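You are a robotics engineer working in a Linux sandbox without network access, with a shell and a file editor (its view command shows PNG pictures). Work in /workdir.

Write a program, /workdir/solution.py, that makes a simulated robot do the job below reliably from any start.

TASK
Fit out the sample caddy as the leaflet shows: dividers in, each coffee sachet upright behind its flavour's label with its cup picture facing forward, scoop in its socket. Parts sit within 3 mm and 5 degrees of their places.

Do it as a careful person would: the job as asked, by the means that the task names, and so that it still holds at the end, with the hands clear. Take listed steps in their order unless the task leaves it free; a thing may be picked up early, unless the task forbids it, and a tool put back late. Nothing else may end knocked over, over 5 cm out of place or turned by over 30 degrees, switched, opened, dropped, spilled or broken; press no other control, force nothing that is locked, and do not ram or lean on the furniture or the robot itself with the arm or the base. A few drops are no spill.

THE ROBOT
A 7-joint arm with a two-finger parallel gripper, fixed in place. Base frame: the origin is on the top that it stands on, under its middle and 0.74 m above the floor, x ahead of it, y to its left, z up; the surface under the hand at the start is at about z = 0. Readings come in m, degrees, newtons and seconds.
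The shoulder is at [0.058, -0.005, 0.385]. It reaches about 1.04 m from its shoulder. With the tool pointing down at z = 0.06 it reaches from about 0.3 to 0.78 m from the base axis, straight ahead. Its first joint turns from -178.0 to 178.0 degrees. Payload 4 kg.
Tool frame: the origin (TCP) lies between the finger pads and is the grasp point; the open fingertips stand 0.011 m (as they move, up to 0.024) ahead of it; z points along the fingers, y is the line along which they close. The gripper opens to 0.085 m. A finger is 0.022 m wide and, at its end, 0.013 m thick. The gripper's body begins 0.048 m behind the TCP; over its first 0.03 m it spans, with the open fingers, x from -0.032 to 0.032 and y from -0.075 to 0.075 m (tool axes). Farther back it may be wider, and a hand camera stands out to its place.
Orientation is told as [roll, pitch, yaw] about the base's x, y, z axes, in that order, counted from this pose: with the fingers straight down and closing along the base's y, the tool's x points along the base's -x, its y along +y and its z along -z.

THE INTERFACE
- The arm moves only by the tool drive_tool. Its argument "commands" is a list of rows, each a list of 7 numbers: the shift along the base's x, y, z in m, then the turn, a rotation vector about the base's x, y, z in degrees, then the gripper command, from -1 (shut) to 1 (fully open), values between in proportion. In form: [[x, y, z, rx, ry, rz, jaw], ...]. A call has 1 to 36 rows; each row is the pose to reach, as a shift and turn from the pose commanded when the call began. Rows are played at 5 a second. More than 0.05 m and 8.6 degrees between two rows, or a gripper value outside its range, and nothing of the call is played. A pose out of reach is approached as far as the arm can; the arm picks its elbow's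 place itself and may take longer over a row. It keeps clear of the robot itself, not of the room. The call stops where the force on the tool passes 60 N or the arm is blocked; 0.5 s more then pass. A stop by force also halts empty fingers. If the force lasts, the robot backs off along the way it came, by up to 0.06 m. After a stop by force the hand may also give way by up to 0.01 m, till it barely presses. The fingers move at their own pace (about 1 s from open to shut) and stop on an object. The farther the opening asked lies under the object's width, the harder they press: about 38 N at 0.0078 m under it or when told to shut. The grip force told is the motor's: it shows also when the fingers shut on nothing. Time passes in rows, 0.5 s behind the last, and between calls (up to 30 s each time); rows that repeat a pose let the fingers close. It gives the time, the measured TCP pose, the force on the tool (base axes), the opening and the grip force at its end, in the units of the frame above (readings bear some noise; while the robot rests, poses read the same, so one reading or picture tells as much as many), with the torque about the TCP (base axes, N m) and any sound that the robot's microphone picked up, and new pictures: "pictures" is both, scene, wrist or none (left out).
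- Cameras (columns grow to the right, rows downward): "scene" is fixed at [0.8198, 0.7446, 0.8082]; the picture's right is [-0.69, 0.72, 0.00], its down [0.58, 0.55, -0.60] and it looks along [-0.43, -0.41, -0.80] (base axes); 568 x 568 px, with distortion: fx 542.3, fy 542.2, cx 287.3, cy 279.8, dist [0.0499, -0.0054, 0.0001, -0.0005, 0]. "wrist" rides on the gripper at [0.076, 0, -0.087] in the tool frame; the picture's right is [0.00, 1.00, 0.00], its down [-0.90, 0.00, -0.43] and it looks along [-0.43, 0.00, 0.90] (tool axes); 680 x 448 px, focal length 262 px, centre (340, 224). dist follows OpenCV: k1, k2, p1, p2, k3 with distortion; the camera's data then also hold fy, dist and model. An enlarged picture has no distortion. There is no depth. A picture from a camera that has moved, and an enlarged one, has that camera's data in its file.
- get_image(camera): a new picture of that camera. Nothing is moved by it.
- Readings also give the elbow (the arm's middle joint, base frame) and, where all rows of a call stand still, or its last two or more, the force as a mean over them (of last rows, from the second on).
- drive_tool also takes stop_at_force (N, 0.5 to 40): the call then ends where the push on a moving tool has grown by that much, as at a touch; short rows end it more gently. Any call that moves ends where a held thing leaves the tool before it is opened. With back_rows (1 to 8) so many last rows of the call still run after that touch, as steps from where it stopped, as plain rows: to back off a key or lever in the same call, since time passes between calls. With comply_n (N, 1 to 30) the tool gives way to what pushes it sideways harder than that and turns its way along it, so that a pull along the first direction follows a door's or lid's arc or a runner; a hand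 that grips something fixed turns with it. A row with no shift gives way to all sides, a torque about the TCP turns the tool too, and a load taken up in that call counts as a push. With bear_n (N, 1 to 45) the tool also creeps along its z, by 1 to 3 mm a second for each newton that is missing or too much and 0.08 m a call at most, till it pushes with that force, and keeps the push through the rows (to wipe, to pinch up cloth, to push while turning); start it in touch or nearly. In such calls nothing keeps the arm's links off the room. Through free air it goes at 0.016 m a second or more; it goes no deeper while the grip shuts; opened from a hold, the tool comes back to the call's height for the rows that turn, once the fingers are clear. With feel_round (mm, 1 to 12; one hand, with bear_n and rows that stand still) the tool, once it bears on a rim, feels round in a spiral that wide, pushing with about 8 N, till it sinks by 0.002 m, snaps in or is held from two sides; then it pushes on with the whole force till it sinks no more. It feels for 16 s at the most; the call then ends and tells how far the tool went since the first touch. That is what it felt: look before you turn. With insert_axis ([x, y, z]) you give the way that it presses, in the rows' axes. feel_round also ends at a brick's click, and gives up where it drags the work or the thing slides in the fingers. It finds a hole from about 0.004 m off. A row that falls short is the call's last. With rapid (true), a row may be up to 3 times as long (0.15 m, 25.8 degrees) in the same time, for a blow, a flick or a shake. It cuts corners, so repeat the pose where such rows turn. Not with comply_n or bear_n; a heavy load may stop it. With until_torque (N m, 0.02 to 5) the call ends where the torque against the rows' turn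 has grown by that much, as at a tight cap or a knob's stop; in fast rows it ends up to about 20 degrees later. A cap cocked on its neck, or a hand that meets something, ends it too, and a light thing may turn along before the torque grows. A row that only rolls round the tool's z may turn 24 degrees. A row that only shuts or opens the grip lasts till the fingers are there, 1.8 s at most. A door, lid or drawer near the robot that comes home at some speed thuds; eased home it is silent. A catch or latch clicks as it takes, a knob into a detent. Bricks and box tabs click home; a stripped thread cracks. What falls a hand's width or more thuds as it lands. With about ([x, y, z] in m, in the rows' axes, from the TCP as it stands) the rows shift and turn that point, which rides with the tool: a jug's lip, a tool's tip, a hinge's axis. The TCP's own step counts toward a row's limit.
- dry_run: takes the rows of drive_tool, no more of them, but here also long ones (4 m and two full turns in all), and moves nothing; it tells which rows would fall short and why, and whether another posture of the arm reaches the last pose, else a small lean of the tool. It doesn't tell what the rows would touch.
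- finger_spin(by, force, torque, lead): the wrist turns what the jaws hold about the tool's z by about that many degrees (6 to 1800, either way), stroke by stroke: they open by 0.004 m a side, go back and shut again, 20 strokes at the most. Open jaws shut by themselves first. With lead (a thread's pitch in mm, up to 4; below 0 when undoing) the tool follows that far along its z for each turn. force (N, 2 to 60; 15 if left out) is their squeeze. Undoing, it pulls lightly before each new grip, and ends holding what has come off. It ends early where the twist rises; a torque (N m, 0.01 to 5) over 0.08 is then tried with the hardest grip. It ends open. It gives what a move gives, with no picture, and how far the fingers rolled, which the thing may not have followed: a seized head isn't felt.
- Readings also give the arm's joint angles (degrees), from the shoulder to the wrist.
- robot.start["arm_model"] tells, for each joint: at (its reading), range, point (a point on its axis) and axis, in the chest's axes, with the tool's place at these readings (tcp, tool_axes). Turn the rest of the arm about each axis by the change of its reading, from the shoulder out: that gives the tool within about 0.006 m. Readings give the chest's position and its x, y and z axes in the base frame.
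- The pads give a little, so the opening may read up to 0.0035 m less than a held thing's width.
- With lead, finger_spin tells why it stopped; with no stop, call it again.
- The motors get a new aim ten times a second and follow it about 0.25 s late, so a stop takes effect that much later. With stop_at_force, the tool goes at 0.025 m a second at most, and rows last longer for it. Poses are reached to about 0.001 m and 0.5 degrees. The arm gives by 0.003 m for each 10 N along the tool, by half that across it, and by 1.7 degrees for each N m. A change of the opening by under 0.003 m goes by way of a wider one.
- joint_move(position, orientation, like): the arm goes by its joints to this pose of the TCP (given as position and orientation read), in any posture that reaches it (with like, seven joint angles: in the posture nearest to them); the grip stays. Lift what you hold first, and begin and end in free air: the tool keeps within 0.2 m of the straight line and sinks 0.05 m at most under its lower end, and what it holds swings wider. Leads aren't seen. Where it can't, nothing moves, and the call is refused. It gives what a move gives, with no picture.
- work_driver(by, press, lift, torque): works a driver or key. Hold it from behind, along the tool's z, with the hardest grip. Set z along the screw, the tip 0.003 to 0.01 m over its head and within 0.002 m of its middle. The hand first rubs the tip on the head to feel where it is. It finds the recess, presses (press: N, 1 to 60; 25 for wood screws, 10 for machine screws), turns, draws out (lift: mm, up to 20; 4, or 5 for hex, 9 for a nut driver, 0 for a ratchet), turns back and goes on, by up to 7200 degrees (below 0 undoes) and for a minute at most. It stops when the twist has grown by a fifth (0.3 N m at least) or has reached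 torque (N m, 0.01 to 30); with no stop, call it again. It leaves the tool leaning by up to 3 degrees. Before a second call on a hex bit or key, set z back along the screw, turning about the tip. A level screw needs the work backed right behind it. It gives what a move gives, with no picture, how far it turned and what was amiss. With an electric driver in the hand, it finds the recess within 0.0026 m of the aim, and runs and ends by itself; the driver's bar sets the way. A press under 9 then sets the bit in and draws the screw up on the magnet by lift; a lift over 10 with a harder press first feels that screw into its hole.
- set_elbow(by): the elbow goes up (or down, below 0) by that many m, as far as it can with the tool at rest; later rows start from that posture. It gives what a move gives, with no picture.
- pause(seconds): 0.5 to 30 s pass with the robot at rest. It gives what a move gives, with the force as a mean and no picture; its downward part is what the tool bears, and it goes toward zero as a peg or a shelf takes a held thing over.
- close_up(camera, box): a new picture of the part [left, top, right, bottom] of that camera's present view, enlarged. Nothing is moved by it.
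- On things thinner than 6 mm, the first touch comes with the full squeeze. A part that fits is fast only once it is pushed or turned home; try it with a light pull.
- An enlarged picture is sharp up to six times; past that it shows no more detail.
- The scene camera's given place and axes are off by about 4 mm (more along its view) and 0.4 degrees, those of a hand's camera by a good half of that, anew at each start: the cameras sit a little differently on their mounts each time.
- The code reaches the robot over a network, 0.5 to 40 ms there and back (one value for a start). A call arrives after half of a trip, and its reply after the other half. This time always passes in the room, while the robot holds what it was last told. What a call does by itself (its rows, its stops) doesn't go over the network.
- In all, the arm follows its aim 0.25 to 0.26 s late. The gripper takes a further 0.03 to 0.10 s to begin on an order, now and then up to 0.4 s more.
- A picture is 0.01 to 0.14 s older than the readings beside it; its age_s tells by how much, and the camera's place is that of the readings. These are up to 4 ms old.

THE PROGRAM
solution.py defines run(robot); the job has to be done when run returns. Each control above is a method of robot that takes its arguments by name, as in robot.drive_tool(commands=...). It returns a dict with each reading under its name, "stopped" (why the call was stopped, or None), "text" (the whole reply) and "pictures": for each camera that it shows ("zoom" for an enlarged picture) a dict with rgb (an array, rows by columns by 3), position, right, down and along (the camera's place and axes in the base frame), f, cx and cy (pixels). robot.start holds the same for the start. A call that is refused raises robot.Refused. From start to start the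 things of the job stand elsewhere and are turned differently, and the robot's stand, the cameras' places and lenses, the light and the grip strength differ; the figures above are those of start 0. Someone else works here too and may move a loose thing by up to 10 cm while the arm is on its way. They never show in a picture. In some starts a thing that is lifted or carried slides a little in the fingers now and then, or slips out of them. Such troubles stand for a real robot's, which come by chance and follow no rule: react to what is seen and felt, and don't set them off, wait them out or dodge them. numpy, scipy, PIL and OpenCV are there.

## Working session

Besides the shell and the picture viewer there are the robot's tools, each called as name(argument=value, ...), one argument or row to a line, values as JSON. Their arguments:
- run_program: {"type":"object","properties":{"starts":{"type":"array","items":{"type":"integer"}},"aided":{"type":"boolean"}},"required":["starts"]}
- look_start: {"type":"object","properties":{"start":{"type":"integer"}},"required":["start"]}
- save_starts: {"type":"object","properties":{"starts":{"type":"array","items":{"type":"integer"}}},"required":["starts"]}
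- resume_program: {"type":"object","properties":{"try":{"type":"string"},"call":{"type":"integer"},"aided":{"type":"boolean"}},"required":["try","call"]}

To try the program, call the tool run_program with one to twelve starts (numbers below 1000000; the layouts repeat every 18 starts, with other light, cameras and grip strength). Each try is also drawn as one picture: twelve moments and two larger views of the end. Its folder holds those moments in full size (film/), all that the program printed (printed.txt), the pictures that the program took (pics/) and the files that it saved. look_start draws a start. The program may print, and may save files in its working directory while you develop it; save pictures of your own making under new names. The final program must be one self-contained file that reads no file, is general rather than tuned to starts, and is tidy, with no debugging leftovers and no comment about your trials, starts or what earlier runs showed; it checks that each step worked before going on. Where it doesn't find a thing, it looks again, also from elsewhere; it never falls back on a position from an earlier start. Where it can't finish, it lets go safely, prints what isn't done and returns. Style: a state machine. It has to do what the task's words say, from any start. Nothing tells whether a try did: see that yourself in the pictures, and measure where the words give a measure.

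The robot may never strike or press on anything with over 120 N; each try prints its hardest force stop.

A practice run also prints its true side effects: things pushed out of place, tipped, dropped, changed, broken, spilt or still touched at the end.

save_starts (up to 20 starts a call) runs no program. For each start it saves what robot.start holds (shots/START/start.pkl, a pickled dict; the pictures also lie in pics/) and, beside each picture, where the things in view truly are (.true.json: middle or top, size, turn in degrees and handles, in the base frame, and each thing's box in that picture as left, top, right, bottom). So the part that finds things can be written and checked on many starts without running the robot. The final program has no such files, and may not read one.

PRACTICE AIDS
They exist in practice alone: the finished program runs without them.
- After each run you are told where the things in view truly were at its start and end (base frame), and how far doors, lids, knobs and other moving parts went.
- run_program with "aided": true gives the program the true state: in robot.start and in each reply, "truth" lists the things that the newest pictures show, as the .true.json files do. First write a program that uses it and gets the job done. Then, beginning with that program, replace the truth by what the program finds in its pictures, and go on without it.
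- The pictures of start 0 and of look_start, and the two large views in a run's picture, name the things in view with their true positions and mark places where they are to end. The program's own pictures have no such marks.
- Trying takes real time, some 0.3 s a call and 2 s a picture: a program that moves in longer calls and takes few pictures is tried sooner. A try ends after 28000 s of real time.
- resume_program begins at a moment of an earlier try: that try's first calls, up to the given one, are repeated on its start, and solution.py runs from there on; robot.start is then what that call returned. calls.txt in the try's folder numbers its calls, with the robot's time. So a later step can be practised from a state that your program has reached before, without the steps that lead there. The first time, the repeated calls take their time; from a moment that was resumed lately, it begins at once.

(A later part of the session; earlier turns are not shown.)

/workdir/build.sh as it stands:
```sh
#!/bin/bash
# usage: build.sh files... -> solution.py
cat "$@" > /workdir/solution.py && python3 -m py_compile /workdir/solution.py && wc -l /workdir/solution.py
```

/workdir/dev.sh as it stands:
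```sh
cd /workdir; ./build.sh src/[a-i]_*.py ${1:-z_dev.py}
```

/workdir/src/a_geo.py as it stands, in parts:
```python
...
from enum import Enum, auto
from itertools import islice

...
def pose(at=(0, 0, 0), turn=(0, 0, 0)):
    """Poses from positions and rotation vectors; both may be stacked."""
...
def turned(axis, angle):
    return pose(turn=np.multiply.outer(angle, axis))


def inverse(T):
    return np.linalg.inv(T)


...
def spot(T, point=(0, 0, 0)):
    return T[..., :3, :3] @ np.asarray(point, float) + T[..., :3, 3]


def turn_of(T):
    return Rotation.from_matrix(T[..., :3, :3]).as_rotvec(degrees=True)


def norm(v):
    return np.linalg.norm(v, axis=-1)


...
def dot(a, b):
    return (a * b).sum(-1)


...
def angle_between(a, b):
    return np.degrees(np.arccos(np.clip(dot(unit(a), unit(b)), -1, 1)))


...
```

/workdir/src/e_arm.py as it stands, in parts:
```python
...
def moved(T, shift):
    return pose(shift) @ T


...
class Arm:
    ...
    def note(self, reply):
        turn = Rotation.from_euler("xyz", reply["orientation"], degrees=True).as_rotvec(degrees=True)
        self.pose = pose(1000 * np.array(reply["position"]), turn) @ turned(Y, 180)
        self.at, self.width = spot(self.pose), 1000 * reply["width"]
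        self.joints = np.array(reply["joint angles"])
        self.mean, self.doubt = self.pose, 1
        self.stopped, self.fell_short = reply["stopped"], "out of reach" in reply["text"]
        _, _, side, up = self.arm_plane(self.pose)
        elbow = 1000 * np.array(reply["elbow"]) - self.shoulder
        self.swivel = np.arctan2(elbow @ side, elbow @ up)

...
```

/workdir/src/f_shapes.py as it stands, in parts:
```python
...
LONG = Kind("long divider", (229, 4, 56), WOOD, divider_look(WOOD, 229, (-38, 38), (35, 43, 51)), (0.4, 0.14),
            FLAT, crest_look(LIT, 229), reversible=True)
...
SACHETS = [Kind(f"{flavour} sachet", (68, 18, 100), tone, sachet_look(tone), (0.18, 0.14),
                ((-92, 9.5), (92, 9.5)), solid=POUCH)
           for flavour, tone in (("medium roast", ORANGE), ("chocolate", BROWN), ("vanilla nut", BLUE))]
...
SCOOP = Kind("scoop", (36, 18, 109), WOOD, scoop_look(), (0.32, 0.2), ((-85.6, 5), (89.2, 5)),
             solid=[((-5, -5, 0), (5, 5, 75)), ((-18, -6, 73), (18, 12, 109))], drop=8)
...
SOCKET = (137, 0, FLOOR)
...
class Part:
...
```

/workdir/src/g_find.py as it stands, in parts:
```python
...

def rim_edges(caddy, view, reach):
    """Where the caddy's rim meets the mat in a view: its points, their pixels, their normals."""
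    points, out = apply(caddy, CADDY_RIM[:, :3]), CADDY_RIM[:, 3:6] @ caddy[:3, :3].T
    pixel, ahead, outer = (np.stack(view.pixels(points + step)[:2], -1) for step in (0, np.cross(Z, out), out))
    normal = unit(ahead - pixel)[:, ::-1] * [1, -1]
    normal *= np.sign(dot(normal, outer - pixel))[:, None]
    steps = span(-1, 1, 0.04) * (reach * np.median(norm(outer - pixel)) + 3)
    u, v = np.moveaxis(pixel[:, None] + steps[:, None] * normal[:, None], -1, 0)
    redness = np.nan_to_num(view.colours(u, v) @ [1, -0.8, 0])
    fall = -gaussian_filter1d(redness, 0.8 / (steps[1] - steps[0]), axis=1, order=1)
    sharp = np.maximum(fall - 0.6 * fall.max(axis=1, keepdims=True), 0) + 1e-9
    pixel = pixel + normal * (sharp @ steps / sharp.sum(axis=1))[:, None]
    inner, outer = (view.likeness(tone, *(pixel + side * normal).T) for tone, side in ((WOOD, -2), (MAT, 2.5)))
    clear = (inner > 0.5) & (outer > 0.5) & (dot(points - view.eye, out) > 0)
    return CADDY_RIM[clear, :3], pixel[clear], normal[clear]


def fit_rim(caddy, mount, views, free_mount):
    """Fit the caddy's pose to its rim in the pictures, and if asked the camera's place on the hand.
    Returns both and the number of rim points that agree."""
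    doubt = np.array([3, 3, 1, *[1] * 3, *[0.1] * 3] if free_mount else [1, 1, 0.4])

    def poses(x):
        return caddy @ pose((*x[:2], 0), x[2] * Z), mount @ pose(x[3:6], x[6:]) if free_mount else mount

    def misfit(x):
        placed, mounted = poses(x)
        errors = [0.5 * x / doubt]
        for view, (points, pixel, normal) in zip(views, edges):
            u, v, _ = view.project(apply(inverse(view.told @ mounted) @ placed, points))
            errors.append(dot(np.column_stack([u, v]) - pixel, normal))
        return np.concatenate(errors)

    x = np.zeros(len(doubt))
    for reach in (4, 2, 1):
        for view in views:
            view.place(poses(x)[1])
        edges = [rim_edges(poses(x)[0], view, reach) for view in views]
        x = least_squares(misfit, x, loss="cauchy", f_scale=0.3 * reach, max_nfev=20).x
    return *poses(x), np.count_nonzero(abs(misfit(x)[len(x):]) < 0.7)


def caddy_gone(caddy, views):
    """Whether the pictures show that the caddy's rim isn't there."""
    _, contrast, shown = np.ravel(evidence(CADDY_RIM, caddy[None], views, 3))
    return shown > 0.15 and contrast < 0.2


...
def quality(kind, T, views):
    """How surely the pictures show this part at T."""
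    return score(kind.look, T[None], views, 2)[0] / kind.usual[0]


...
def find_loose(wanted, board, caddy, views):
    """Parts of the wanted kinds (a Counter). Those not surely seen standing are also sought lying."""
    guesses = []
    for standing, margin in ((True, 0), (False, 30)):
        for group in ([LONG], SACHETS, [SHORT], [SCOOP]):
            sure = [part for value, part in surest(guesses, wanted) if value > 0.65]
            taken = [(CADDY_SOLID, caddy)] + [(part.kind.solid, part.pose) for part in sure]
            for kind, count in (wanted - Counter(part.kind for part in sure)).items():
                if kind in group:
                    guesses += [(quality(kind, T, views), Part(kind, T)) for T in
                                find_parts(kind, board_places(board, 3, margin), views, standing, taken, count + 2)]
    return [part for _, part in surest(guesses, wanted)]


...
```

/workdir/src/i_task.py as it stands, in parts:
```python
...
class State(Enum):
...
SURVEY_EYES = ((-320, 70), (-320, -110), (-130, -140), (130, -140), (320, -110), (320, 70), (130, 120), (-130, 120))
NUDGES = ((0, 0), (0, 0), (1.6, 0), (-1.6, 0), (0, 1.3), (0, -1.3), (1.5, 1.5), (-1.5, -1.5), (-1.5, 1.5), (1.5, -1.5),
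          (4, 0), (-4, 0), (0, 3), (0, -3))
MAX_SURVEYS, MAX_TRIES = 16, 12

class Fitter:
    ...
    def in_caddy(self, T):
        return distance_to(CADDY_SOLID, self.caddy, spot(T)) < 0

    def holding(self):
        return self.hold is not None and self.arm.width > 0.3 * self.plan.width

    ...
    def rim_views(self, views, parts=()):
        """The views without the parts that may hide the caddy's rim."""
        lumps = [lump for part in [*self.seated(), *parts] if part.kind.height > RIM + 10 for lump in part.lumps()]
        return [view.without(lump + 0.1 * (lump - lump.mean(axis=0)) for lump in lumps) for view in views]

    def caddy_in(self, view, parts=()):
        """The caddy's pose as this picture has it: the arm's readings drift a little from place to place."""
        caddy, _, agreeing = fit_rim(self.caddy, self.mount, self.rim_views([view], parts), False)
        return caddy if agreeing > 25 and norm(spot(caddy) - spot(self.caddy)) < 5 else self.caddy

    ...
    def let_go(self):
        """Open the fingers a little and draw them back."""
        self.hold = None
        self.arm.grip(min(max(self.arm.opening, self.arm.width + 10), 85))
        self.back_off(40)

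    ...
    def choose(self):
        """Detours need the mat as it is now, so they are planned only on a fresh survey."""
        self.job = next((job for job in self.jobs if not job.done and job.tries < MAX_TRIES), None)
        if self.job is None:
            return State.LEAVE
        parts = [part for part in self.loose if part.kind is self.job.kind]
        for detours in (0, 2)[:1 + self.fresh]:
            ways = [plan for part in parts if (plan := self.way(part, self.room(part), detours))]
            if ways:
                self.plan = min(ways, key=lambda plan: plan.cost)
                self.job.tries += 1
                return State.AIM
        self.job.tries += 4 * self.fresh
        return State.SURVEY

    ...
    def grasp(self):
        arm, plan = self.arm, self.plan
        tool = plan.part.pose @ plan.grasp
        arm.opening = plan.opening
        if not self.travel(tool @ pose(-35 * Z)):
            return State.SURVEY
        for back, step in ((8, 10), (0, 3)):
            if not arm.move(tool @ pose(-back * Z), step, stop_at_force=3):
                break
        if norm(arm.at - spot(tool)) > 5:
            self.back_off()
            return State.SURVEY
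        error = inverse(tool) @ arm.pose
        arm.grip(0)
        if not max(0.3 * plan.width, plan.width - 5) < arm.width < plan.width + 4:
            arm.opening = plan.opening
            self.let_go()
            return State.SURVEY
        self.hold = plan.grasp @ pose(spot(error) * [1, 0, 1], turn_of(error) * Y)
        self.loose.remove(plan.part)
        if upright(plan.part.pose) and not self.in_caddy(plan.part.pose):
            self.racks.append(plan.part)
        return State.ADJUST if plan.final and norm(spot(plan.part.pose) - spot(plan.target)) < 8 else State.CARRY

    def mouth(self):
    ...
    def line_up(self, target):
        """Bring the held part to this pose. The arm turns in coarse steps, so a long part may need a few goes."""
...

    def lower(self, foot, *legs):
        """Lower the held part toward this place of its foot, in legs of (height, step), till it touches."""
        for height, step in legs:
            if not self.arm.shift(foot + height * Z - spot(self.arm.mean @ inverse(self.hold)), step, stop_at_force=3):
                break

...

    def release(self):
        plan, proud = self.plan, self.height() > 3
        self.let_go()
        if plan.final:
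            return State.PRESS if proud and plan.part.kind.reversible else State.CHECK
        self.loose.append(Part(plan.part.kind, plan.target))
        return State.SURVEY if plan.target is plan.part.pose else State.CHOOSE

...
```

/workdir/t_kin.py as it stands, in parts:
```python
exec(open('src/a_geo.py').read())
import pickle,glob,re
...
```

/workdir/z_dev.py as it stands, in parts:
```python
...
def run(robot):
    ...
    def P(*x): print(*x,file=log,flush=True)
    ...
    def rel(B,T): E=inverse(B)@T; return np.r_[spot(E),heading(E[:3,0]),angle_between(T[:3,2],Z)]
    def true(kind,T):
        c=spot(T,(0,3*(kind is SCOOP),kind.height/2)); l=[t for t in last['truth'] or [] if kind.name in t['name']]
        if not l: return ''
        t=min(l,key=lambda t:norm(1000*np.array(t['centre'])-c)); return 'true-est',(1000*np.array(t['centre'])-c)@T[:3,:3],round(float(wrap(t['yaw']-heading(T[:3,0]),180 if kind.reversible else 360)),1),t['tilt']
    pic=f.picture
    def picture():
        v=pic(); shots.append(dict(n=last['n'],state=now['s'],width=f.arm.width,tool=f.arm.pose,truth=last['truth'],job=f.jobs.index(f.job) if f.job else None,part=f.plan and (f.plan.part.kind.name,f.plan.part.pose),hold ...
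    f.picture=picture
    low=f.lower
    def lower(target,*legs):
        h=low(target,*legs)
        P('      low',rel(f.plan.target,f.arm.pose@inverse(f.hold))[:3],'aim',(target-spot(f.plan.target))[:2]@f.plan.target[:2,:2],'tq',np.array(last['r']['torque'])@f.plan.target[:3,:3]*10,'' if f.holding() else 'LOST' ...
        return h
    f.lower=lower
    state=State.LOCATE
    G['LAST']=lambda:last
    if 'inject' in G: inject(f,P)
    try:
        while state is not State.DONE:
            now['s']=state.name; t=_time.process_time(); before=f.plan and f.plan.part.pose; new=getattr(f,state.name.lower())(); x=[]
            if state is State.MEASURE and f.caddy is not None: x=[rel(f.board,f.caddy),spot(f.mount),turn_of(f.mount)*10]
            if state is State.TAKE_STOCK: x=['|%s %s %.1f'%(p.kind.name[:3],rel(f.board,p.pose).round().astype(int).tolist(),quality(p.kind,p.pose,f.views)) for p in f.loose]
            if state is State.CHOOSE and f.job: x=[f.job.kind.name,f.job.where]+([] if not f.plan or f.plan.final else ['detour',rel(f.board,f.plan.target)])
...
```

```bash
cd /workdir && for s in 56 57; do grep "probe\|inhand\|caddy_in\|CHOOSE>AIM" runs/024_start$s/log.txt | sed 's/  */ /g; s/\[ /[/g; s/ \]/]/g' | cut -c1-150; done; grep -h -A3 "pause" runs/024_start56/calls.txt | head -3
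```

```text
CHOOSE>AIM #25 t54 cpu0 long divider back grooves
caddy_in [0.4 0. 0.] rest [-0.6 -0.7 -0.2 1. -1. -3.] [-0. -1.1 0.4 -2. -2. 1.] [-0.6 0.1 -1.1 -2. 1. -2.]
 probe 0 0 [0.7 0.2 37.8]
 probe 0.7 0 [0.6 0.3 38.]
 probe -0.7 0 [-0.4 -0.2 39.3] [-0. -0.1 -0.4 2. -4. -2.] [0.6 -0. 0.2 0. 0. -5.] r [-0. 0.]
 probe 1.4 0 [1.5 -0.2 41.1] [0.4 -1. 0.1 2. -2. 0.] [0.9 -1.1 -0.1 2. -2. 2.] r [-200.1 -199.9]
 probe -1.4 0 [-1.1 0.2 41.2] [1. 1.3 1. -0. -6. 0.] [0.7 -1.2 1.8 1. 4. 1.] r [-22.2 5.6]
 probe 2.1 0 [2.2 -0.5 42.6] [-0.2 -0.1 -0.1 3. 2. 2.] [-1.6 0.1 1.7 9. -2. -1.] r [11.8 52.9]
 probe -2.1 0 [-1. -0.3 39.] [0.1 -1. -0.2 5. 1. 1.] [-0. -0.1 -0.7 1. 1. 2.] r [14.3 -14.3]
 probe 3 0 [2. 0.2 43.1] [-1.7 -0.4 1.8 1. 6. -3.] [-0.8 -0.2 1.6 -8. -6. -3.] r [37.5 -50.]
 probe -3 0 [-2.3 -0.3 43.5] [2.8 -1.6 1.7 -4. -7. 4.] [2.4 -0.9 2.6 -5. 13. 6.] r [-50. -19.2]
 probe 0 0.7 [-0.1 0.7 38.1]
 probe 0 -0.7 [-0.3 -0.1 41.6] [1. -0.6 -0.2 5. -0. 1.] [0.9 1.5 1.4 17. -4. 3.] r [28.6 121.4]
 probe 0 1.4 [0.1 1.2 41.8] [0.5 0.8 1.1 -5. 0. -10.] [0.2 -0.9 -0.1 -5. 1. -3.] r [100.2 500.]
 probe 0 -1.4 [-0. -0.3 40.8] [0.9 1.5 -0.5 15. 1. 6.] [0.3 1.9 0.1 15. 1. 3.] r [-99.3 1500.]
 probe 0 2.1 [0.4 2.5 44.6] [-1. 0.8 0.9 -0. -1. -1.] [1.5 0.1 0.5 2. -4. 2.] r [80. 40.]
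 probe 0 -2.1 [1.1 -2.9 44.2] [-1. -0.1 0.9 -1. -1. 1.] [0.1 -0.4 1.3 1. -17. 1.] r [130.8 7.6]
inhand [0.7 0.2 0.1] 0
CHOOSE>AIM #164 t287 cpu0 long divider front grooves
CHOOSE>AIM #187 t322 cpu0 short divider left slots
caddy_in [1. -0.5 0.] rest [0.4 0.9 -0.9 1. 1. -1.] [0.6 -0. 0. -2. -2. 0.] [-0.8 -0.3 -0.8 1. -0. -4.]
 probe 0 0 [-0.9 -0.5 48.5]
 probe 1 0 [1. -0.1 48.7]
 probe -1 0 [-0.4 -0.3 48.8]
 probe 2 0 [2.1 -0.5 48.8]
 probe -2 0 [-2.5 0.3 48.5]
 probe 3 0 [2.3 0.2 49.4]
 probe -3 0 [-2.9 -0.2 47.9]
 probe 0 1 [0. 0.4 49.3]
 probe 0 -1 [-0.1 0.1 48.8]
 probe 0 2 [-0.9 1.9 49.5]
 probe 0 -2 [0.1 -2.5 48.8]
 probe 0 3 [-0.3 3.2 48.2]
 probe 0 -3 [-0.7 -2.8 49.]
inhand [-0.3 0.3 0.2] 0
CHOOSE>AIM #279 t472 cpu0 short divider right slots
CHOOSE>AIM #300 t509 cpu0 medium roast sachet back row
caddy_in [0.1 0.3 0.] rest [0.3 0.1 -0.4 1. 4. 1.] [0.4 -0.1 -0.8 -4. 1. 2.] [-0.2 0.1 -0.5 3. 2. 1.]
 probe 0 0 [-1.2 -0.9 48.9]
 probe 2 0 [1.7 0.6 49.9]
 probe -2 0 [-2.3 0. 49.2]
 probe 3 0 [3.1 0.5 55.6] [0.7 0.2 1.6 -3. 1. -2.] [1. -0.9 3.1 1. -4. -3.] r [12.9 3.2]
 probe -3 0 [-3.2 -0.4 49.]
 probe 4 0 [4.5 -1.1 55.8] [0.4 -0.2 0.7 -3. -3. 2.] [0.2 -0.4 2.8 -6. -13. -1.] r [46.4 -21.5]
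 probe -4 0 [-4.2 0.2 48.9]
 probe 6 0 [5.7 -0.1 55.8] [0.6 -0.1 1.2 5. -4. 1.] [-0.1 0.8 2.6 -2. -14. 0.] r [53.8 -7.7]
 probe -6 0 [-6.8 0. 47.4]
 probe 0 2 [-0.7 1.9 48.4]
 probe 0 -2 [0.1 -1.6 48.2]
 probe 0 3 [-0.3 3.4 49.3]
 probe 0 -3 [0.1 -3.2 55.6] [-1.2 -0.3 0.4 -1. -3. -2.] [-0.5 -0.2 1.6 1. -3. -3.] r [18.8 6.2]
 probe 0 4 [0.2 3.6 48.5]
 probe 0 -4 [0. -3.7 55.7] [-0.2 -0.1 1.6 -3. -1. 2.] [0.5 -0.1 4.4 1. 3. 1.] r [-6.8 2.3]
inhand [-0.1 -0.4 -0.3] 0
CHOOSE>AIM #416 t688 cpu0 scoop socket
caddy_in [0. 0. 0.] rest [-0.2 0.2 0.4 4. -0. -2.] [-0. -0.1 -0.1 2. 1. 0.] [-0.6 0.5 -1.1 -1. -2. 0.]
 probe 0 0 [-0.2 0.1 34.5] [1.3 -0. 0.5 -12. 1. -4.] [0.9 -0.7 0.1 -20. 1. -3.] r [-101. -1999.9]
 probe 1 0 [0.9 -0.5 34.9] [-1.4 0.5 0.3 4. -0. 0.] [0.7 -0.7 0.3 3. -1. -1.] r [33.4 100.]
 probe -1 0 [-0.7 0.5 28.6]
 probe 2 0 [1.6 0.1 35.9] [1. 1.6 0. 1. 5. 5.] [1. 1. 0.2 -2. 14. 3.] r [-700. -99.7]
 probe -2 0 [-1. 0.4 34.2] [0.5 -0.4 0.1 -0. -14. -3.] [1.5 -0.5 -0.1 -3. -12. -3.] r [-1199.9 300.6]
 probe 3 0 [2.7 0.1 36.9] [-0.6 -0.7 0.3 2. -3. 3.] [-0.2 -2.4 2.3 -5. 1. -8.] r [-4.4 -21.7]
 probe -3 0 [-3.2 -0.6 37.] [0.9 -1.2 -0.5 1. 2. 1.] [-0. -0.5 2. 2. 5. 2.] r [-25. 10.]
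 probe 4.5 0 [4.7 -0.6 36.9] [0.8 -0. 0.1 2. 1. 2.] [0.1 0.1 3.8 10. 6. 1.] r [-15.8 26.3]
 probe -4.5 0 [-4.5 0.5 36.8] [0.7 -0. 0.4 -1. 0. -2.] [0.7 -0.4 2.4 2. -2. -1.] r [8.3 8.3]
 probe 0 1 [0.8 0. 35.1] [-0.1 -0.2 0.2 2. 2. -3.] [-0.7 0.2 0.4 0. 1. -4.] r [-25. 0.]
 probe 0 -1 [0.2 -0.2 29.6]
 probe 0 2 [-0.9 2.9 36.8] [1.2 0.1 -0.6 1. 3. 1.] [1.1 -0. 2.8 -1. -3. -1.] r [10.7 -3.6]
 probe 0 -2 [0.2 -1.2 30.4] [0.1 1. -0.7 9. 2. 4.] [-0.6 0.6 -0.6 -1. 11. 4.] r [183.3 16.6]
 probe 0 3 [0.1 2.5 36.6] [-0.2 0.1 1.9 4. -0. -4.] [0.9 0.4 2.9 3. -1. -2.] r [3.5 10.3]
 probe 0 -3 [0.3 -2.7 28.8]
inhand [0.7 3.1 -0.7] 1
CHOOSE>AIM #24 t49 cpu0 long divider back grooves
caddy_in [0. -0.1 -0.] rest [0.2 -0.2 -0.9 2. 3. -1.] [-0.2 -0.1 -0.1 2. -0. 0.] [-0.5 0.2 -1. 0. 1. 1.]
 probe 0 0 [-0.5 -0.4 41.1] [-0.7 -0.5 0.6 -2. 2. 5.] [0.3 -2.8 2.3 -14. 5. -1.] r [-21.8 -60.9]
 probe 0.7 0 [0.6 0.5 45.5] [0.7 -0.1 0.5 2. -1. -2.] [1.7 -0.2 1. 5. -0. -6.] r [0. 50.]
 probe -0.7 0 [-0.6 0.1 40.5] [0.6 0.1 -0.5 1. -5. -1.] [-0.5 -0.9 -0.3 -0. -4. -8.] r [-133.3 0.]
 probe 1.4 0 [0.7 -0.6 40.7] [-0.9 -0.8 -1. 0. 0. -4.] [-0.2 -1.2 -0.1 -2. 3. -1.] r [300. 199.9]
 probe -1.4 0 [-1.2 0.1 41.8] [0.4 1.1 1.7 -1. 0. 2.] [1.8 0.1 2.9 1. 5. 2.] r [-17.2 3.5]
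 probe 2.1 0 [2.2 0.1 44.1] [-0.3 -0.9 0.7 -3. 0. 0.] [-2.4 -1.1 0.9 -2. 3. -2.] r [-33.3 -22.2]
 probe -2.1 0 [-1.8 -0.5 43.1] [-0.7 -0.5 0.2 0. 2. 4.] [2. 0.6 2. 3. 7. 3.] r [-35. 15.]
 probe 3 0 [3.6 0.8 45.6] [-0.7 0.4 0.7 4. -9. -4.] [-0.4 1.1 2.5 7. -19. 3.] r [76. 28.]
 probe -3 0 [-1.9 -0.1 42.6] [2.4 0.2 2. 1. -7. -6.] [3.3 -0.9 1.8 2. -2. -4.] r [11.1 11.1]
 probe 0 0.7 [0.3 -0. 41.9] [0.7 -0.7 -0.7 -3. -4. -1.] [1.2 -0.9 -0.6 -8. -2. -2.] r [-33.3 133.3]
 probe 0 -0.7 [0.2 -0.6 39.4]
 probe 0 1.4 [0.7 2. 45.4] [-0.4 -2.5 -0.2 2. -13. -3.] [-0.9 -1.6 2.2 2. -28. -2.] r [127.3 9.1]
 probe 0 -1.4 [-0.9 -1.1 37.5]
 probe 0 2.1 [-0.2 2.1 44.9] [0.3 -0.4 -0.3 2. -3. -6.] [0.4 -0.5 1. -0. -4. -4.] r [40. -0.]
 probe 0 -2.1 [-0.1 -1.7 42.7] [-0.5 0.4 -0.3 3. 3. -2.] [-0.3 1. 1.1 10. -0. 0.] r [0. 90.9]
inhand [-0.2 0.3 0.1] 0
CHOOSE>AIM #176 t300 cpu0 long divider front grooves
CHOOSE>AIM #198 t335 cpu0 short divider left slots
caddy_in [0.4 0.5 -0.] rest [-0.1 0.5 -0.7 -1. 2. 3.] [0.6 -0.5 -0.2 0. 0. 5.] [0.4 -0.3 0.8 -0. -1. -2.]
 probe 0 0 [-0.6 -0.6 49.1]
 probe 1 0 [0.5 -0.4 48.6]
 probe -1 0 [-1.1 0.1 48.4]
 probe 2 0 [2. -0.6 48.5]
 probe -2 0 [-2.1 0.1 48.4]
 probe 3 0 [3.4 -0.5 49.6]
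 probe -3 0 [-3.7 -0.2 48.7]
 probe 0 1 [-0.1 1.3 48.6]
 probe 0 -1 [0. -0.5 47.9]
 probe 0 2 [-0.2 2.5 49.4]
 probe 0 -2 [0.3 -2.3 49.5]
 probe 0 3 [-1. 2.9 49.]
 probe 0 -3 [0. -3.6 49.3]
inhand [-1. 0.5 -3.2] 1
CHOOSE>AIM #290 t485 cpu0 short divider right slots
CHOOSE>AIM #320 t544 cpu0 medium roast sachet back row
caddy_in [0.6 -0.2 -0.] rest [-0.4 0. -0.3 -1. 3. 1.] [-0.3 0.1 -0.4 -1. 0. 1.] [0.6 -0. 0.1 -2. -3. 3.]
 probe 0 0 [-0.4 -0.9 48.7]
 probe 2 0 [2.7 -1. 48.9]
 probe -2 0 [-2. -0.5 48.2]
 probe 3 0 [3.5 -0.1 55.5] [-1.2 -0.7 0. 1. -2. 2.] [-1.4 -0.1 2.7 -1. -6. 0.] r [22.2 -3.7]
 probe -3 0 [-3.6 -0.6 49.6]
 probe 4 0 [4.4 -0.2 55.6] [-0.2 -0.7 1.2 3. 3. 0.] [-0.1 -1.6 2.8 1. -8. -4.] r [28.6 3.6]
 probe -4 0 [-3.4 0.7 48.1]
 probe 6 0 [6.5 -0.5 55.7] [-1.4 -0.8 -0.4 -1. -1. -3.] [0.2 -1.1 2.2 -2. -1. -4.] r [4.5 -9.1]
 probe -6 0 [-5.3 0.2 48.7]
 probe 0 2 [0.5 1.9 48.5]
 probe 0 -2 [-0.2 -2.1 55.3] [-1.3 0. -0.2 -7. 2. 0.] [-1.1 -0.1 0.7 -3. 4. 1.] r [-57.2 -42.8]
 probe 0 3 [0.1 3.3 49.]
 probe 0 -3 [-0.8 -4.2 55.9] [0.2 0.6 0.6 -2. -1. 3.] [0.1 -0.3 2. 3. 2. 3.] r [-10. 15.]
 probe 0 4 [0.2 4.2 48.6]
 probe 0 -4 [-0.2 -3.6 55.7] [0.1 -0. 2.5 1. -0. 1.] [0.3 -0.3 4.1 -1. -9. -2.] r [22. -2.4]
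inhand [-0.2 0.3 0.1] 0
CHOOSE>AIM #438 t723 cpu0 scoop socket
caddy_in [0. 0. 0.] rest [-1. -0.7 -0.2 2. -0. -2.] [-0.1 -0.2 -0.3 -4. 0. -4.] [0.4 0.2 -0.2 4. -1. 1.]
 probe 0 0 [-0.2 0. 29.3]
 probe 1 0 [0.3 -0. 29.1]
 probe -1 0 [-0.5 -0.1 29.6]
 probe 2 0 [2.7 0.2 35.8] [0.7 1.1 -0.8 4. 4. 3.] [0.5 0.2 2.2 4. -3. 2.] r [13.6 18.2]
 probe -2 0 [-3.1 -0.6 35.9] [0.4 -0.9 1. -1. 6. 3.] [0. 1. 3. -4. 5. -3.] r [-16.7 -13.3]
 probe 3 0 [2.3 0.6 35.6] [0. 0.9 -0.1 1. -2. -6.] [0.1 0.5 2.3 -1. 0. -3.] r [-0. -4.3]
 probe -3 0 [-2.9 0.2 35.6] [-0.5 0.1 0.8 0. 2. -2.] [-0.3 0. 2.9 2. 4. 2.] r [-13.8 6.9]
 probe 4.5 0 [4.8 -0.5 35.8] [0.1 -0.5 2.2 -4. -6. 0.] [0.8 0.1 3.9 2. -6. 0.] r [15.4 5.1]
 probe -4.5 0 [-4.3 1.5 35.8] [-0.2 -0.3 1.6 2. 5. -2.] [-0.8 0.1 4. 6. 5. 2.] r [-12.5 15.]
 probe 0 1 [-0.3 0.1 28.9]
 probe 0 -1 [0.2 -0.7 28.9]
 probe 0 2 [0.4 1.9 35.6] [-0.9 -0.8 1. -6. -2. 5.] [-0.2 0.5 2.7 -4. -1. 3.] r [3.7 -14.8]
 probe 0 -2 [0.3 -1.7 33.9] [0.4 0.2 -1.3 -3. -1. 0.] [0.5 0.7 0.3 -0. -2. 1.] r [66.7 -0.]
 probe 0 3 [0. 2.8 35.6] [-0.2 0. 0.7 3. -0. 5.] [-0.2 0.7 3.2 7. -2. 3.] r [6.3 21.9]
 probe 0 -3 [-0.6 -3. 35.6] [1.7 0.5 1. -2. 0. -3.] [1.5 0.1 2.9 1. -2. 0.] r [6.9 3.4]
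inhand [0.5 3. 0.3] 0
CHOOSE>AIM #592 t944 cpu0 scoop socket
38 103.3 s pause
39 104.8 s pause
40 106.3 s pause
```

```bash
cd /workdir && python3 - <<'EOF'
def sub(f,a,b,n=1):
    s=open(f).read(); assert s.count(a)>=1,(f,a); open(f,'w').write(s.replace(a,b) if n==0 else s.replace(a,b,n))
sub('src/a_geo.py','import islice','import cycle, islice')
sub('src/e_arm.py','''        self.joints = np.array(reply["joint angles"])
''','''        self.force, self.torque = np.array(reply["force"]), 1000 * np.array(reply["torque"])
        self.joints = np.array(reply["joint angles"])
''')
g='src/g_find.py'
sub(g,'''def rim_edges(caddy, view, reach):
    """Where the caddy's rim meets the mat in a view: its points, their pixels, their normals."""''','''def rim_edges(caddy, view, reach, slant):
    """Where the caddy's rim meets the mat in a view, at no more than this slant: points, pixels and normals."""''')
sub(g,'''    clear = (inner > 0.5) & (outer > 0.5) & (dot(points - view.eye, out) > 0)
''','''    across = angle_between(view.eye - points, out) - 90
    clear = (inner > 0.5) & (outer > 0.5) & (across > 0) & (across < slant)
''')
sub(g,"rim_edges(poses(x)[0], view, reach) for","rim_edges(poses(x)[0], view, reach, 90 if free_mount else 33) for")
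sub(g,'''    guesses = []
    for standing''','''    guesses = []
    if wanted[SCOOP]:
        in_socket = max(caddy @ pose(SOCKET) @ turned(Z, np.arange(0, 360, 10)), key=lambda T: quality(SCOOP, T, views))
        guesses.append((quality(SCOOP, in_socket, views), Part(SCOOP, in_socket)))
    for standing''')
f='src/i_task.py'
s=open(f).read()
a=s.index('NUDGES = '); b=s.index('MAX_SURVEYS,')
s=s[:a]+'''NUDGES = [side * step for step in (1.5 * Y, 2.5 * X, 5 * X, 3 * Y, 7.5 * X, 10 * X) for side in (1, -1)]
'''+s[b:]
a=s.index('    def lower(self'); b=s.index('    def release(self')
s=s[:a]+'''    def lower(self, foot, force, *legs):
        """Lower the held part toward this place of its foot, in legs of (height, step), till it touches."""
        for height, step in legs:
            shift = foot + height * Z - spot(self.arm.mean @ inverse(self.hold))
            if not self.arm.shift(shift, step, stop_at_force=force):
                break

    def feel_in(self, aim, top, mouth):
        """Lower the held part from the height top, giving way to the bevels that guide it. A part that meets
        the rim with one end would turn in the fingers: returns which end that is (-1 or 1), else 0."""
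        arm, inside = self.arm, 0.7 * mouth
        self.lower(spot(aim), 1.5, (min(top - 4, mouth + 12), 8), (inside - 1, 1.5))
        while self.height() > inside:
            if not arm.shift(0.3 * arm.force * [1, 1, 0] - 1.3 * Z) or not self.holding():
                return 0
            tipping = (arm.torque + np.cross(arm.at - spot(arm.pose @ inverse(self.hold)), arm.force)) @ aim[:3, 1]
            if abs(tipping) > 140:
                return -np.sign(tipping)
            if arm.force[2] > 5:
                return 0
        foot = spot(arm.mean @ inverse(self.hold)) * [1, 1, 0] + aim[2, 3] * Z
        self.lower(foot, 6 if self.job.kind is LONG else 3, (12, 8), (-4, 3))
        return 0

    def insert(self):
        target, mouth = self.plan.target, self.mouth()
        self.line_up(moved(target, (mouth + 27) * Z))
        if self.in_caddy(target):
            view = self.picture()
            if caddy_gone(self.caddy, self.rim_views([view])):
                return State.PUT_BACK
            target = self.caddy_in(view) @ inverse(self.caddy) @ target
        aim, top, nudges = target, mouth + 20, cycle(NUDGES)
        for _ in range(16):
            self.line_up(moved(aim, top * Z))
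            end = self.feel_in(aim, top, mouth)
            if not self.holding():
                self.let_go()
                return State.CHECK if self.plan.final else State.SURVEY
            if self.height() < (14 if self.job.kind is LONG else 0.55 * mouth):
                return State.RELEASE
            top = max(self.height() + 8, mouth + 12)
            self.arm.shift((top - self.height()) * Z, 8)
            if end:
                aim = target = aim @ pose(-2 * end * X)
            else:
                aim = target @ pose(next(nudges))
        return State.PUT_BACK

    def adjust(self):
        self.arm.shift(5 * Z, 3)
        self.lower(spot(self.plan.target), 3, (5, 1), (-4, 3))
        return State.RELEASE

'''+s[b:]
open(f,'w').write(s)
sub(f,'''        return State.ADJUST if plan.final and norm(spot(plan.part.pose) - spot(plan.target)) < 8 else State.CARRY
''','''        way = inverse(plan.part.pose) @ plan.target
        return State.ADJUST if norm(spot(way)) < 8 and norm(turn_of(way)) < 8 else State.CARRY
''')
sub(f,'''        self.job = next((job for job in self.jobs if not job.done and job.tries < MAX_TRIES), None)
        if self.job is None:
''','''        open_jobs = (job for job in self.jobs if not job.done and (job.tries < MAX_TRIES or job.kind not in SACHETS))
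        self.job = next(open_jobs, None)
        if self.job is None or self.job.tries >= MAX_TRIES:
''')
s=open('z_dev.py').read()
a=s.index('    low=f.lower'); b=s.index('    state=State.LOCATE')
s=s[:a]+'''    fi=f.feel_in
    def feel_in(aim,top,mouth):
        n=last['n']; e=fi(aim,top,mouth); R=f.plan.target[:3,:3]
        P('      low',rel(f.plan.target,f.arm.pose@inverse(f.hold))[:3],'aim',(spot(aim)-spot(f.plan.target))[:2]@R[:2,:2],'end',int(e),'calls',last['n']-n,'F',f.arm.force@R,'' if f.holding() else 'LOST')
        return e
    f.feel_in=feel_in
'''+s[b:]
open('z_dev.py','w').write(s)
EOF
cat > z_inj1.py <<'EOF'

def inject(f,P):
    carry=f.carry; rng=np.random.default_rng(int(abs(f.arm.at[0])*10)); seen=set()
    r=f.robot.pause(seconds=1); P(list(r),r['text'])
    def c():
        s=carry()
        if s is State.INSERT and f.plan.final and f.job not in seen:
            seen.add(f.job); o=np.array([rng.choice([-1,1])*rng.uniform(2,8),rng.uniform(-1,1),-rng.uniform(0,7)]); f.hold=pose(o)@f.hold; P('   inject',o)
        return s
    f.carry=c
    ts=f.take_stock
    def t():
        for j in f.jobs[7:13]: j.tries=99
        return ts()
    f.take_stock=t
EOF
./build.sh src/[a-i]_*.py z_inj1.py z_dev.py
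```

```text
1491 /workdir/solution.py
```

run_program(
  starts=[54,58,60,62],
  aided=true,
)

```text
start 54: the program ran to its end; ended at 510 s after 343 calls; force stops 0; side effects: none; picture: runs/025_start54/film.png
truly, at the start (base frame, m): long divider middle [0.41, 0.295, 0.036], turned 180.0 degrees; long divider middle [0.41, 0.245, 0.036], turned 180.0 degrees; short divider middle [0.715, 0.43, 0.036], turned -90.0 degrees; short divider middle [0.715, 0.29, 0.036], turned -90.0 degrees; medium roast sachet middle [0.615, 0.25, 0.058], turned 180.0 degrees; medium roast sachet middle [0.195, 0.415, 0.058], turned 180.0 degrees; medium roast sachet middle [0.615, 0.415, 0.058], turned 0.0 degrees; chocolate sachet middle [0.615, 0.47, 0.058], turned 180.0 degrees; chocolate sachet middle [0.195, 0.36, 0.058], turned 0.0 degrees; chocolate sachet middle [0.615, 0.305, 0.058], turned 180.0 degrees; vanilla nut sachet middle [0.615, 0.36, 0.058], turned 180.0 degrees; vanilla nut sachet middle [0.195, 0.305, 0.058], turned 180.0 degrees; vanilla nut sachet middle [0.195, 0.47, 0.058], turned 180.0 degrees; coffee scoop middle [0.1, 0.407, 0.063], turned 180.0 degrees; sample caddy middle [0.399, 0.435, 0.034], turned 180.0 degrees; burp cloth middle [-0.073, 0.392, 0.019]
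truly, at the end (base frame, m): long divider middle [0.416, 0.423, 0.042], turned 180.0 degrees; long divider middle [0.415, 0.448, 0.042], turned 180.0 degrees; short divider middle [0.378, 0.435, 0.042], turned 93.0 degrees; short divider middle [0.454, 0.435, 0.042], turned 93.0 degrees; medium roast sachet middle [0.615, 0.25, 0.058], turned 180.0 degrees; medium roast sachet middle [0.493, 0.409, 0.064], turned 180.0 degrees; medium roast sachet middle [0.615, 0.415, 0.058], turned 0.0 degrees; chocolate sachet middle [0.615, 0.47, 0.058], turned 180.0 degrees; chocolate sachet middle [0.195, 0.36, 0.058], turned 0.0 degrees; chocolate sachet middle [0.415, 0.41, 0.064], turned -180.0 degrees; vanilla nut sachet middle [0.34, 0.41, 0.064], turned -180.0 degrees; vanilla nut sachet middle [0.195, 0.305, 0.058], turned 180.0 degrees; vanilla nut sachet middle [0.195, 0.47, 0.058], turned 180.0 degrees; coffee scoop middle [0.278, 0.433, 0.069], turned 180.0 degrees; sample caddy middle [0.4, 0.435, 0.034], turned 180.0 degrees; caddy board middle [0.41, 0.36, 0.019], turned 180.0 degrees

start 58: the program ran to its end; ended at 580 s after 401 calls; force stops 0; side effects: none; picture: runs/025_start58/film.png
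truly, at the start (base frame, m): long divider middle [0.36, 0.295, 0.036], turned 180.0 degrees; long divider middle [0.36, 0.245, 0.036], turned 180.0 degrees; short divider middle [0.665, 0.43, 0.036], turned -90.0 degrees; short divider middle [0.665, 0.29, 0.036], turned -90.0 degrees; medium roast sachet middle [0.565, 0.25, 0.058], turned 180.0 degrees; medium roast sachet middle [0.145, 0.415, 0.058], turned 180.0 degrees; medium roast sachet middle [0.565, 0.415, 0.058], turned 0.0 degrees; chocolate sachet middle [0.565, 0.47, 0.058], turned 180.0 degrees; chocolate sachet middle [0.145, 0.36, 0.058], turned 0.0 degrees; chocolate sachet middle [0.565, 0.305, 0.058], turned 180.0 degrees; vanilla nut sachet middle [0.565, 0.36, 0.058], turned 180.0 degrees; vanilla nut sachet middle [0.145, 0.305, 0.058], turned 180.0 degrees; vanilla nut sachet middle [0.145, 0.47, 0.058], turned 180.0 degrees; coffee scoop middle [0.05, 0.407, 0.063], turned 180.0 degrees; burp cloth middle [-0.123, 0.392, 0.019]; sample caddy middle [0.349, 0.435, 0.034], turned 180.0 degrees
truly, at the end (base frame, m): long divider middle [0.366, 0.422, 0.042], turned -180.0 degrees; long divider middle [0.366, 0.448, 0.042], turned -180.0 degrees; short divider middle [0.328, 0.435, 0.042], turned 91.0 degrees; short divider middle [0.404, 0.435, 0.042], turned -89.0 degrees; medium roast sachet middle [0.565, 0.25, 0.058], turned 180.0 degrees; medium roast sachet middle [0.443, 0.408, 0.064], turned -180.0 degrees; medium roast sachet middle [0.565, 0.415, 0.058], turned 0.0 degrees; chocolate sachet middle [0.565, 0.47, 0.058], turned 180.0 degrees; chocolate sachet middle [0.145, 0.36, 0.058], turned 0.0 degrees; chocolate sachet middle [0.365, 0.409, 0.064], turned -180.0 degrees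; vanilla nut sachet middle [0.289, 0.408, 0.064], turned -179.0 degrees; vanilla nut sachet middle [0.145, 0.305, 0.058], turned 180.0 degrees; vanilla nut sachet middle [0.145, 0.47, 0.058], turned 180.0 degrees; coffee scoop middle [0.227, 0.43, 0.069], turned 180.0 degrees; sample caddy middle [0.349, 0.435, 0.034], turned -180.0 degrees; caddy board middle [0.36, 0.36, 0.019], turned 180.0 degrees

start 60: the program ran to its end; ended at 510 s after 344 calls; force stops 0; side effects: none; picture: runs/025_start60/film.png
truly, at the start (base frame, m): long divider middle [0.36, 0.295, 0.036], turned 180.0 degrees; long divider middle [0.36, 0.245, 0.036], turned 180.0 degrees; short divider middle [0.665, 0.43, 0.036], turned -90.0 degrees; short divider middle [0.665, 0.29, 0.036], turned -90.0 degrees; medium roast sachet middle [0.565, 0.25, 0.058], turned 180.0 degrees; medium roast sachet middle [0.145, 0.415, 0.058], turned 180.0 degrees; medium roast sachet middle [0.565, 0.415, 0.058], turned 0.0 degrees; chocolate sachet middle [0.565, 0.47, 0.058], turned 180.0 degrees; chocolate sachet middle [0.145, 0.36, 0.058], turned 0.0 degrees; chocolate sachet middle [0.565, 0.305, 0.058], turned 180.0 degrees; vanilla nut sachet middle [0.565, 0.36, 0.058], turned 180.0 degrees; vanilla nut sachet middle [0.145, 0.305, 0.058], turned 180.0 degrees; vanilla nut sachet middle [0.145, 0.47, 0.058], turned 180.0 degrees; coffee scoop middle [0.05, 0.407, 0.063], turned 180.0 degrees; burp cloth middle [-0.123, 0.392, 0.019]; sample caddy middle [0.349, 0.435, 0.034], turned 180.0 degrees
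truly, at the end (base frame, m): long divider middle [0.365, 0.422, 0.042], turned -180.0 degrees; long divider middle [0.365, 0.448, 0.042], turned -180.0 degrees; short divider middle [0.327, 0.436, 0.042], turned 90.0 degrees; short divider middle [0.403, 0.435, 0.042], turned -90.0 degrees; medium roast sachet middle [0.565, 0.25, 0.058], turned 180.0 degrees; medium roast sachet middle [0.441, 0.408, 0.064], turned 180.0 degrees; medium roast sachet middle [0.565, 0.415, 0.058], turned 0.0 degrees; chocolate sachet middle [0.365, 0.41, 0.064], turned -180.0 degrees; chocolate sachet middle [0.145, 0.36, 0.058], turned 0.0 degrees; chocolate sachet middle [0.565, 0.305, 0.058], turned 180.0 degrees; vanilla nut sachet middle [0.565, 0.36, 0.058], turned 180.0 degrees; vanilla nut sachet middle [0.145, 0.305, 0.058], turned 180.0 degrees; vanilla nut sachet middle [0.288, 0.408, 0.064], turned 180.0 degrees; coffee scoop middle [0.229, 0.432, 0.069], turned 180.0 degrees; sample caddy middle [0.349, 0.435, 0.034], turned 180.0 degrees; caddy board middle [0.36, 0.36, 0.019], turned 180.0 degrees

start 62: the program ran to its end; ended at 503 s after 343 calls; force stops 0; side effects: none; picture: runs/025_start62/film.png
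truly, at the start (base frame, m): long divider middle [0.295, 0.44, 0.036], turned 90.0 degrees; long divider middle [0.245, 0.44, 0.036], turned 90.0 degrees; short divider middle [0.43, 0.135, 0.036], turned -180.0 degrees; short divider middle [0.29, 0.135, 0.036], turned -180.0 degrees; medium roast sachet middle [0.25, 0.235, 0.058], turned 90.0 degrees; medium roast sachet middle [0.415, 0.655, 0.058], turned 90.0 degrees; medium roast sachet middle [0.415, 0.235, 0.058], turned -90.0 degrees; chocolate sachet middle [0.47, 0.235, 0.058], turned 90.0 degrees; chocolate sachet middle [0.36, 0.655, 0.058], turned -90.0 degrees; chocolate sachet middle [0.305, 0.235, 0.058], turned 90.0 degrees; vanilla nut sachet middle [0.36, 0.235, 0.058], turned 90.0 degrees; vanilla nut sachet middle [0.305, 0.655, 0.058], turned 90.0 degrees; vanilla nut sachet middle [0.47, 0.655, 0.058], turned 90.0 degrees; coffee scoop middle [0.407, 0.75, 0.063], turned 90.0 degrees; caddy leaflet middle [0.041, 0.502, 0.133], turned 85.0 degrees
truly, at the end (base frame, m): long divider middle [0.422, 0.434, 0.042], turned 90.0 degrees; long divider middle [0.448, 0.434, 0.042], turned 90.0 degrees; short divider middle [0.435, 0.472, 0.042], turned -180.0 degrees; short divider middle [0.436, 0.396, 0.042], turned -179.0 degrees; medium roast sachet middle [0.25, 0.235, 0.058], turned 90.0 degrees; medium roast sachet middle [0.415, 0.655, 0.058], turned 90.0 degrees; medium roast sachet middle [0.41, 0.358, 0.064], turned 90.0 degrees; chocolate sachet middle [0.41, 0.433, 0.064], turned 90.0 degrees; chocolate sachet middle [0.36, 0.655, 0.058], turned -90.0 degrees; chocolate sachet middle [0.305, 0.235, 0.058], turned 90.0 degrees; vanilla nut sachet middle [0.36, 0.235, 0.058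], turned 90.0 degrees; vanilla nut sachet middle [0.41, 0.51, 0.064], turned 90.0 degrees; vanilla nut sachet middle [0.47, 0.655, 0.058], turned 90.0 degrees; coffee scoop middle [0.432, 0.572, 0.069], turned 91.0 degrees; sample caddy middle [0.435, 0.451, 0.034], turned 90.0 degrees; caddy board middle [0.36, 0.44, 0.019], turned 90.0 degrees
```

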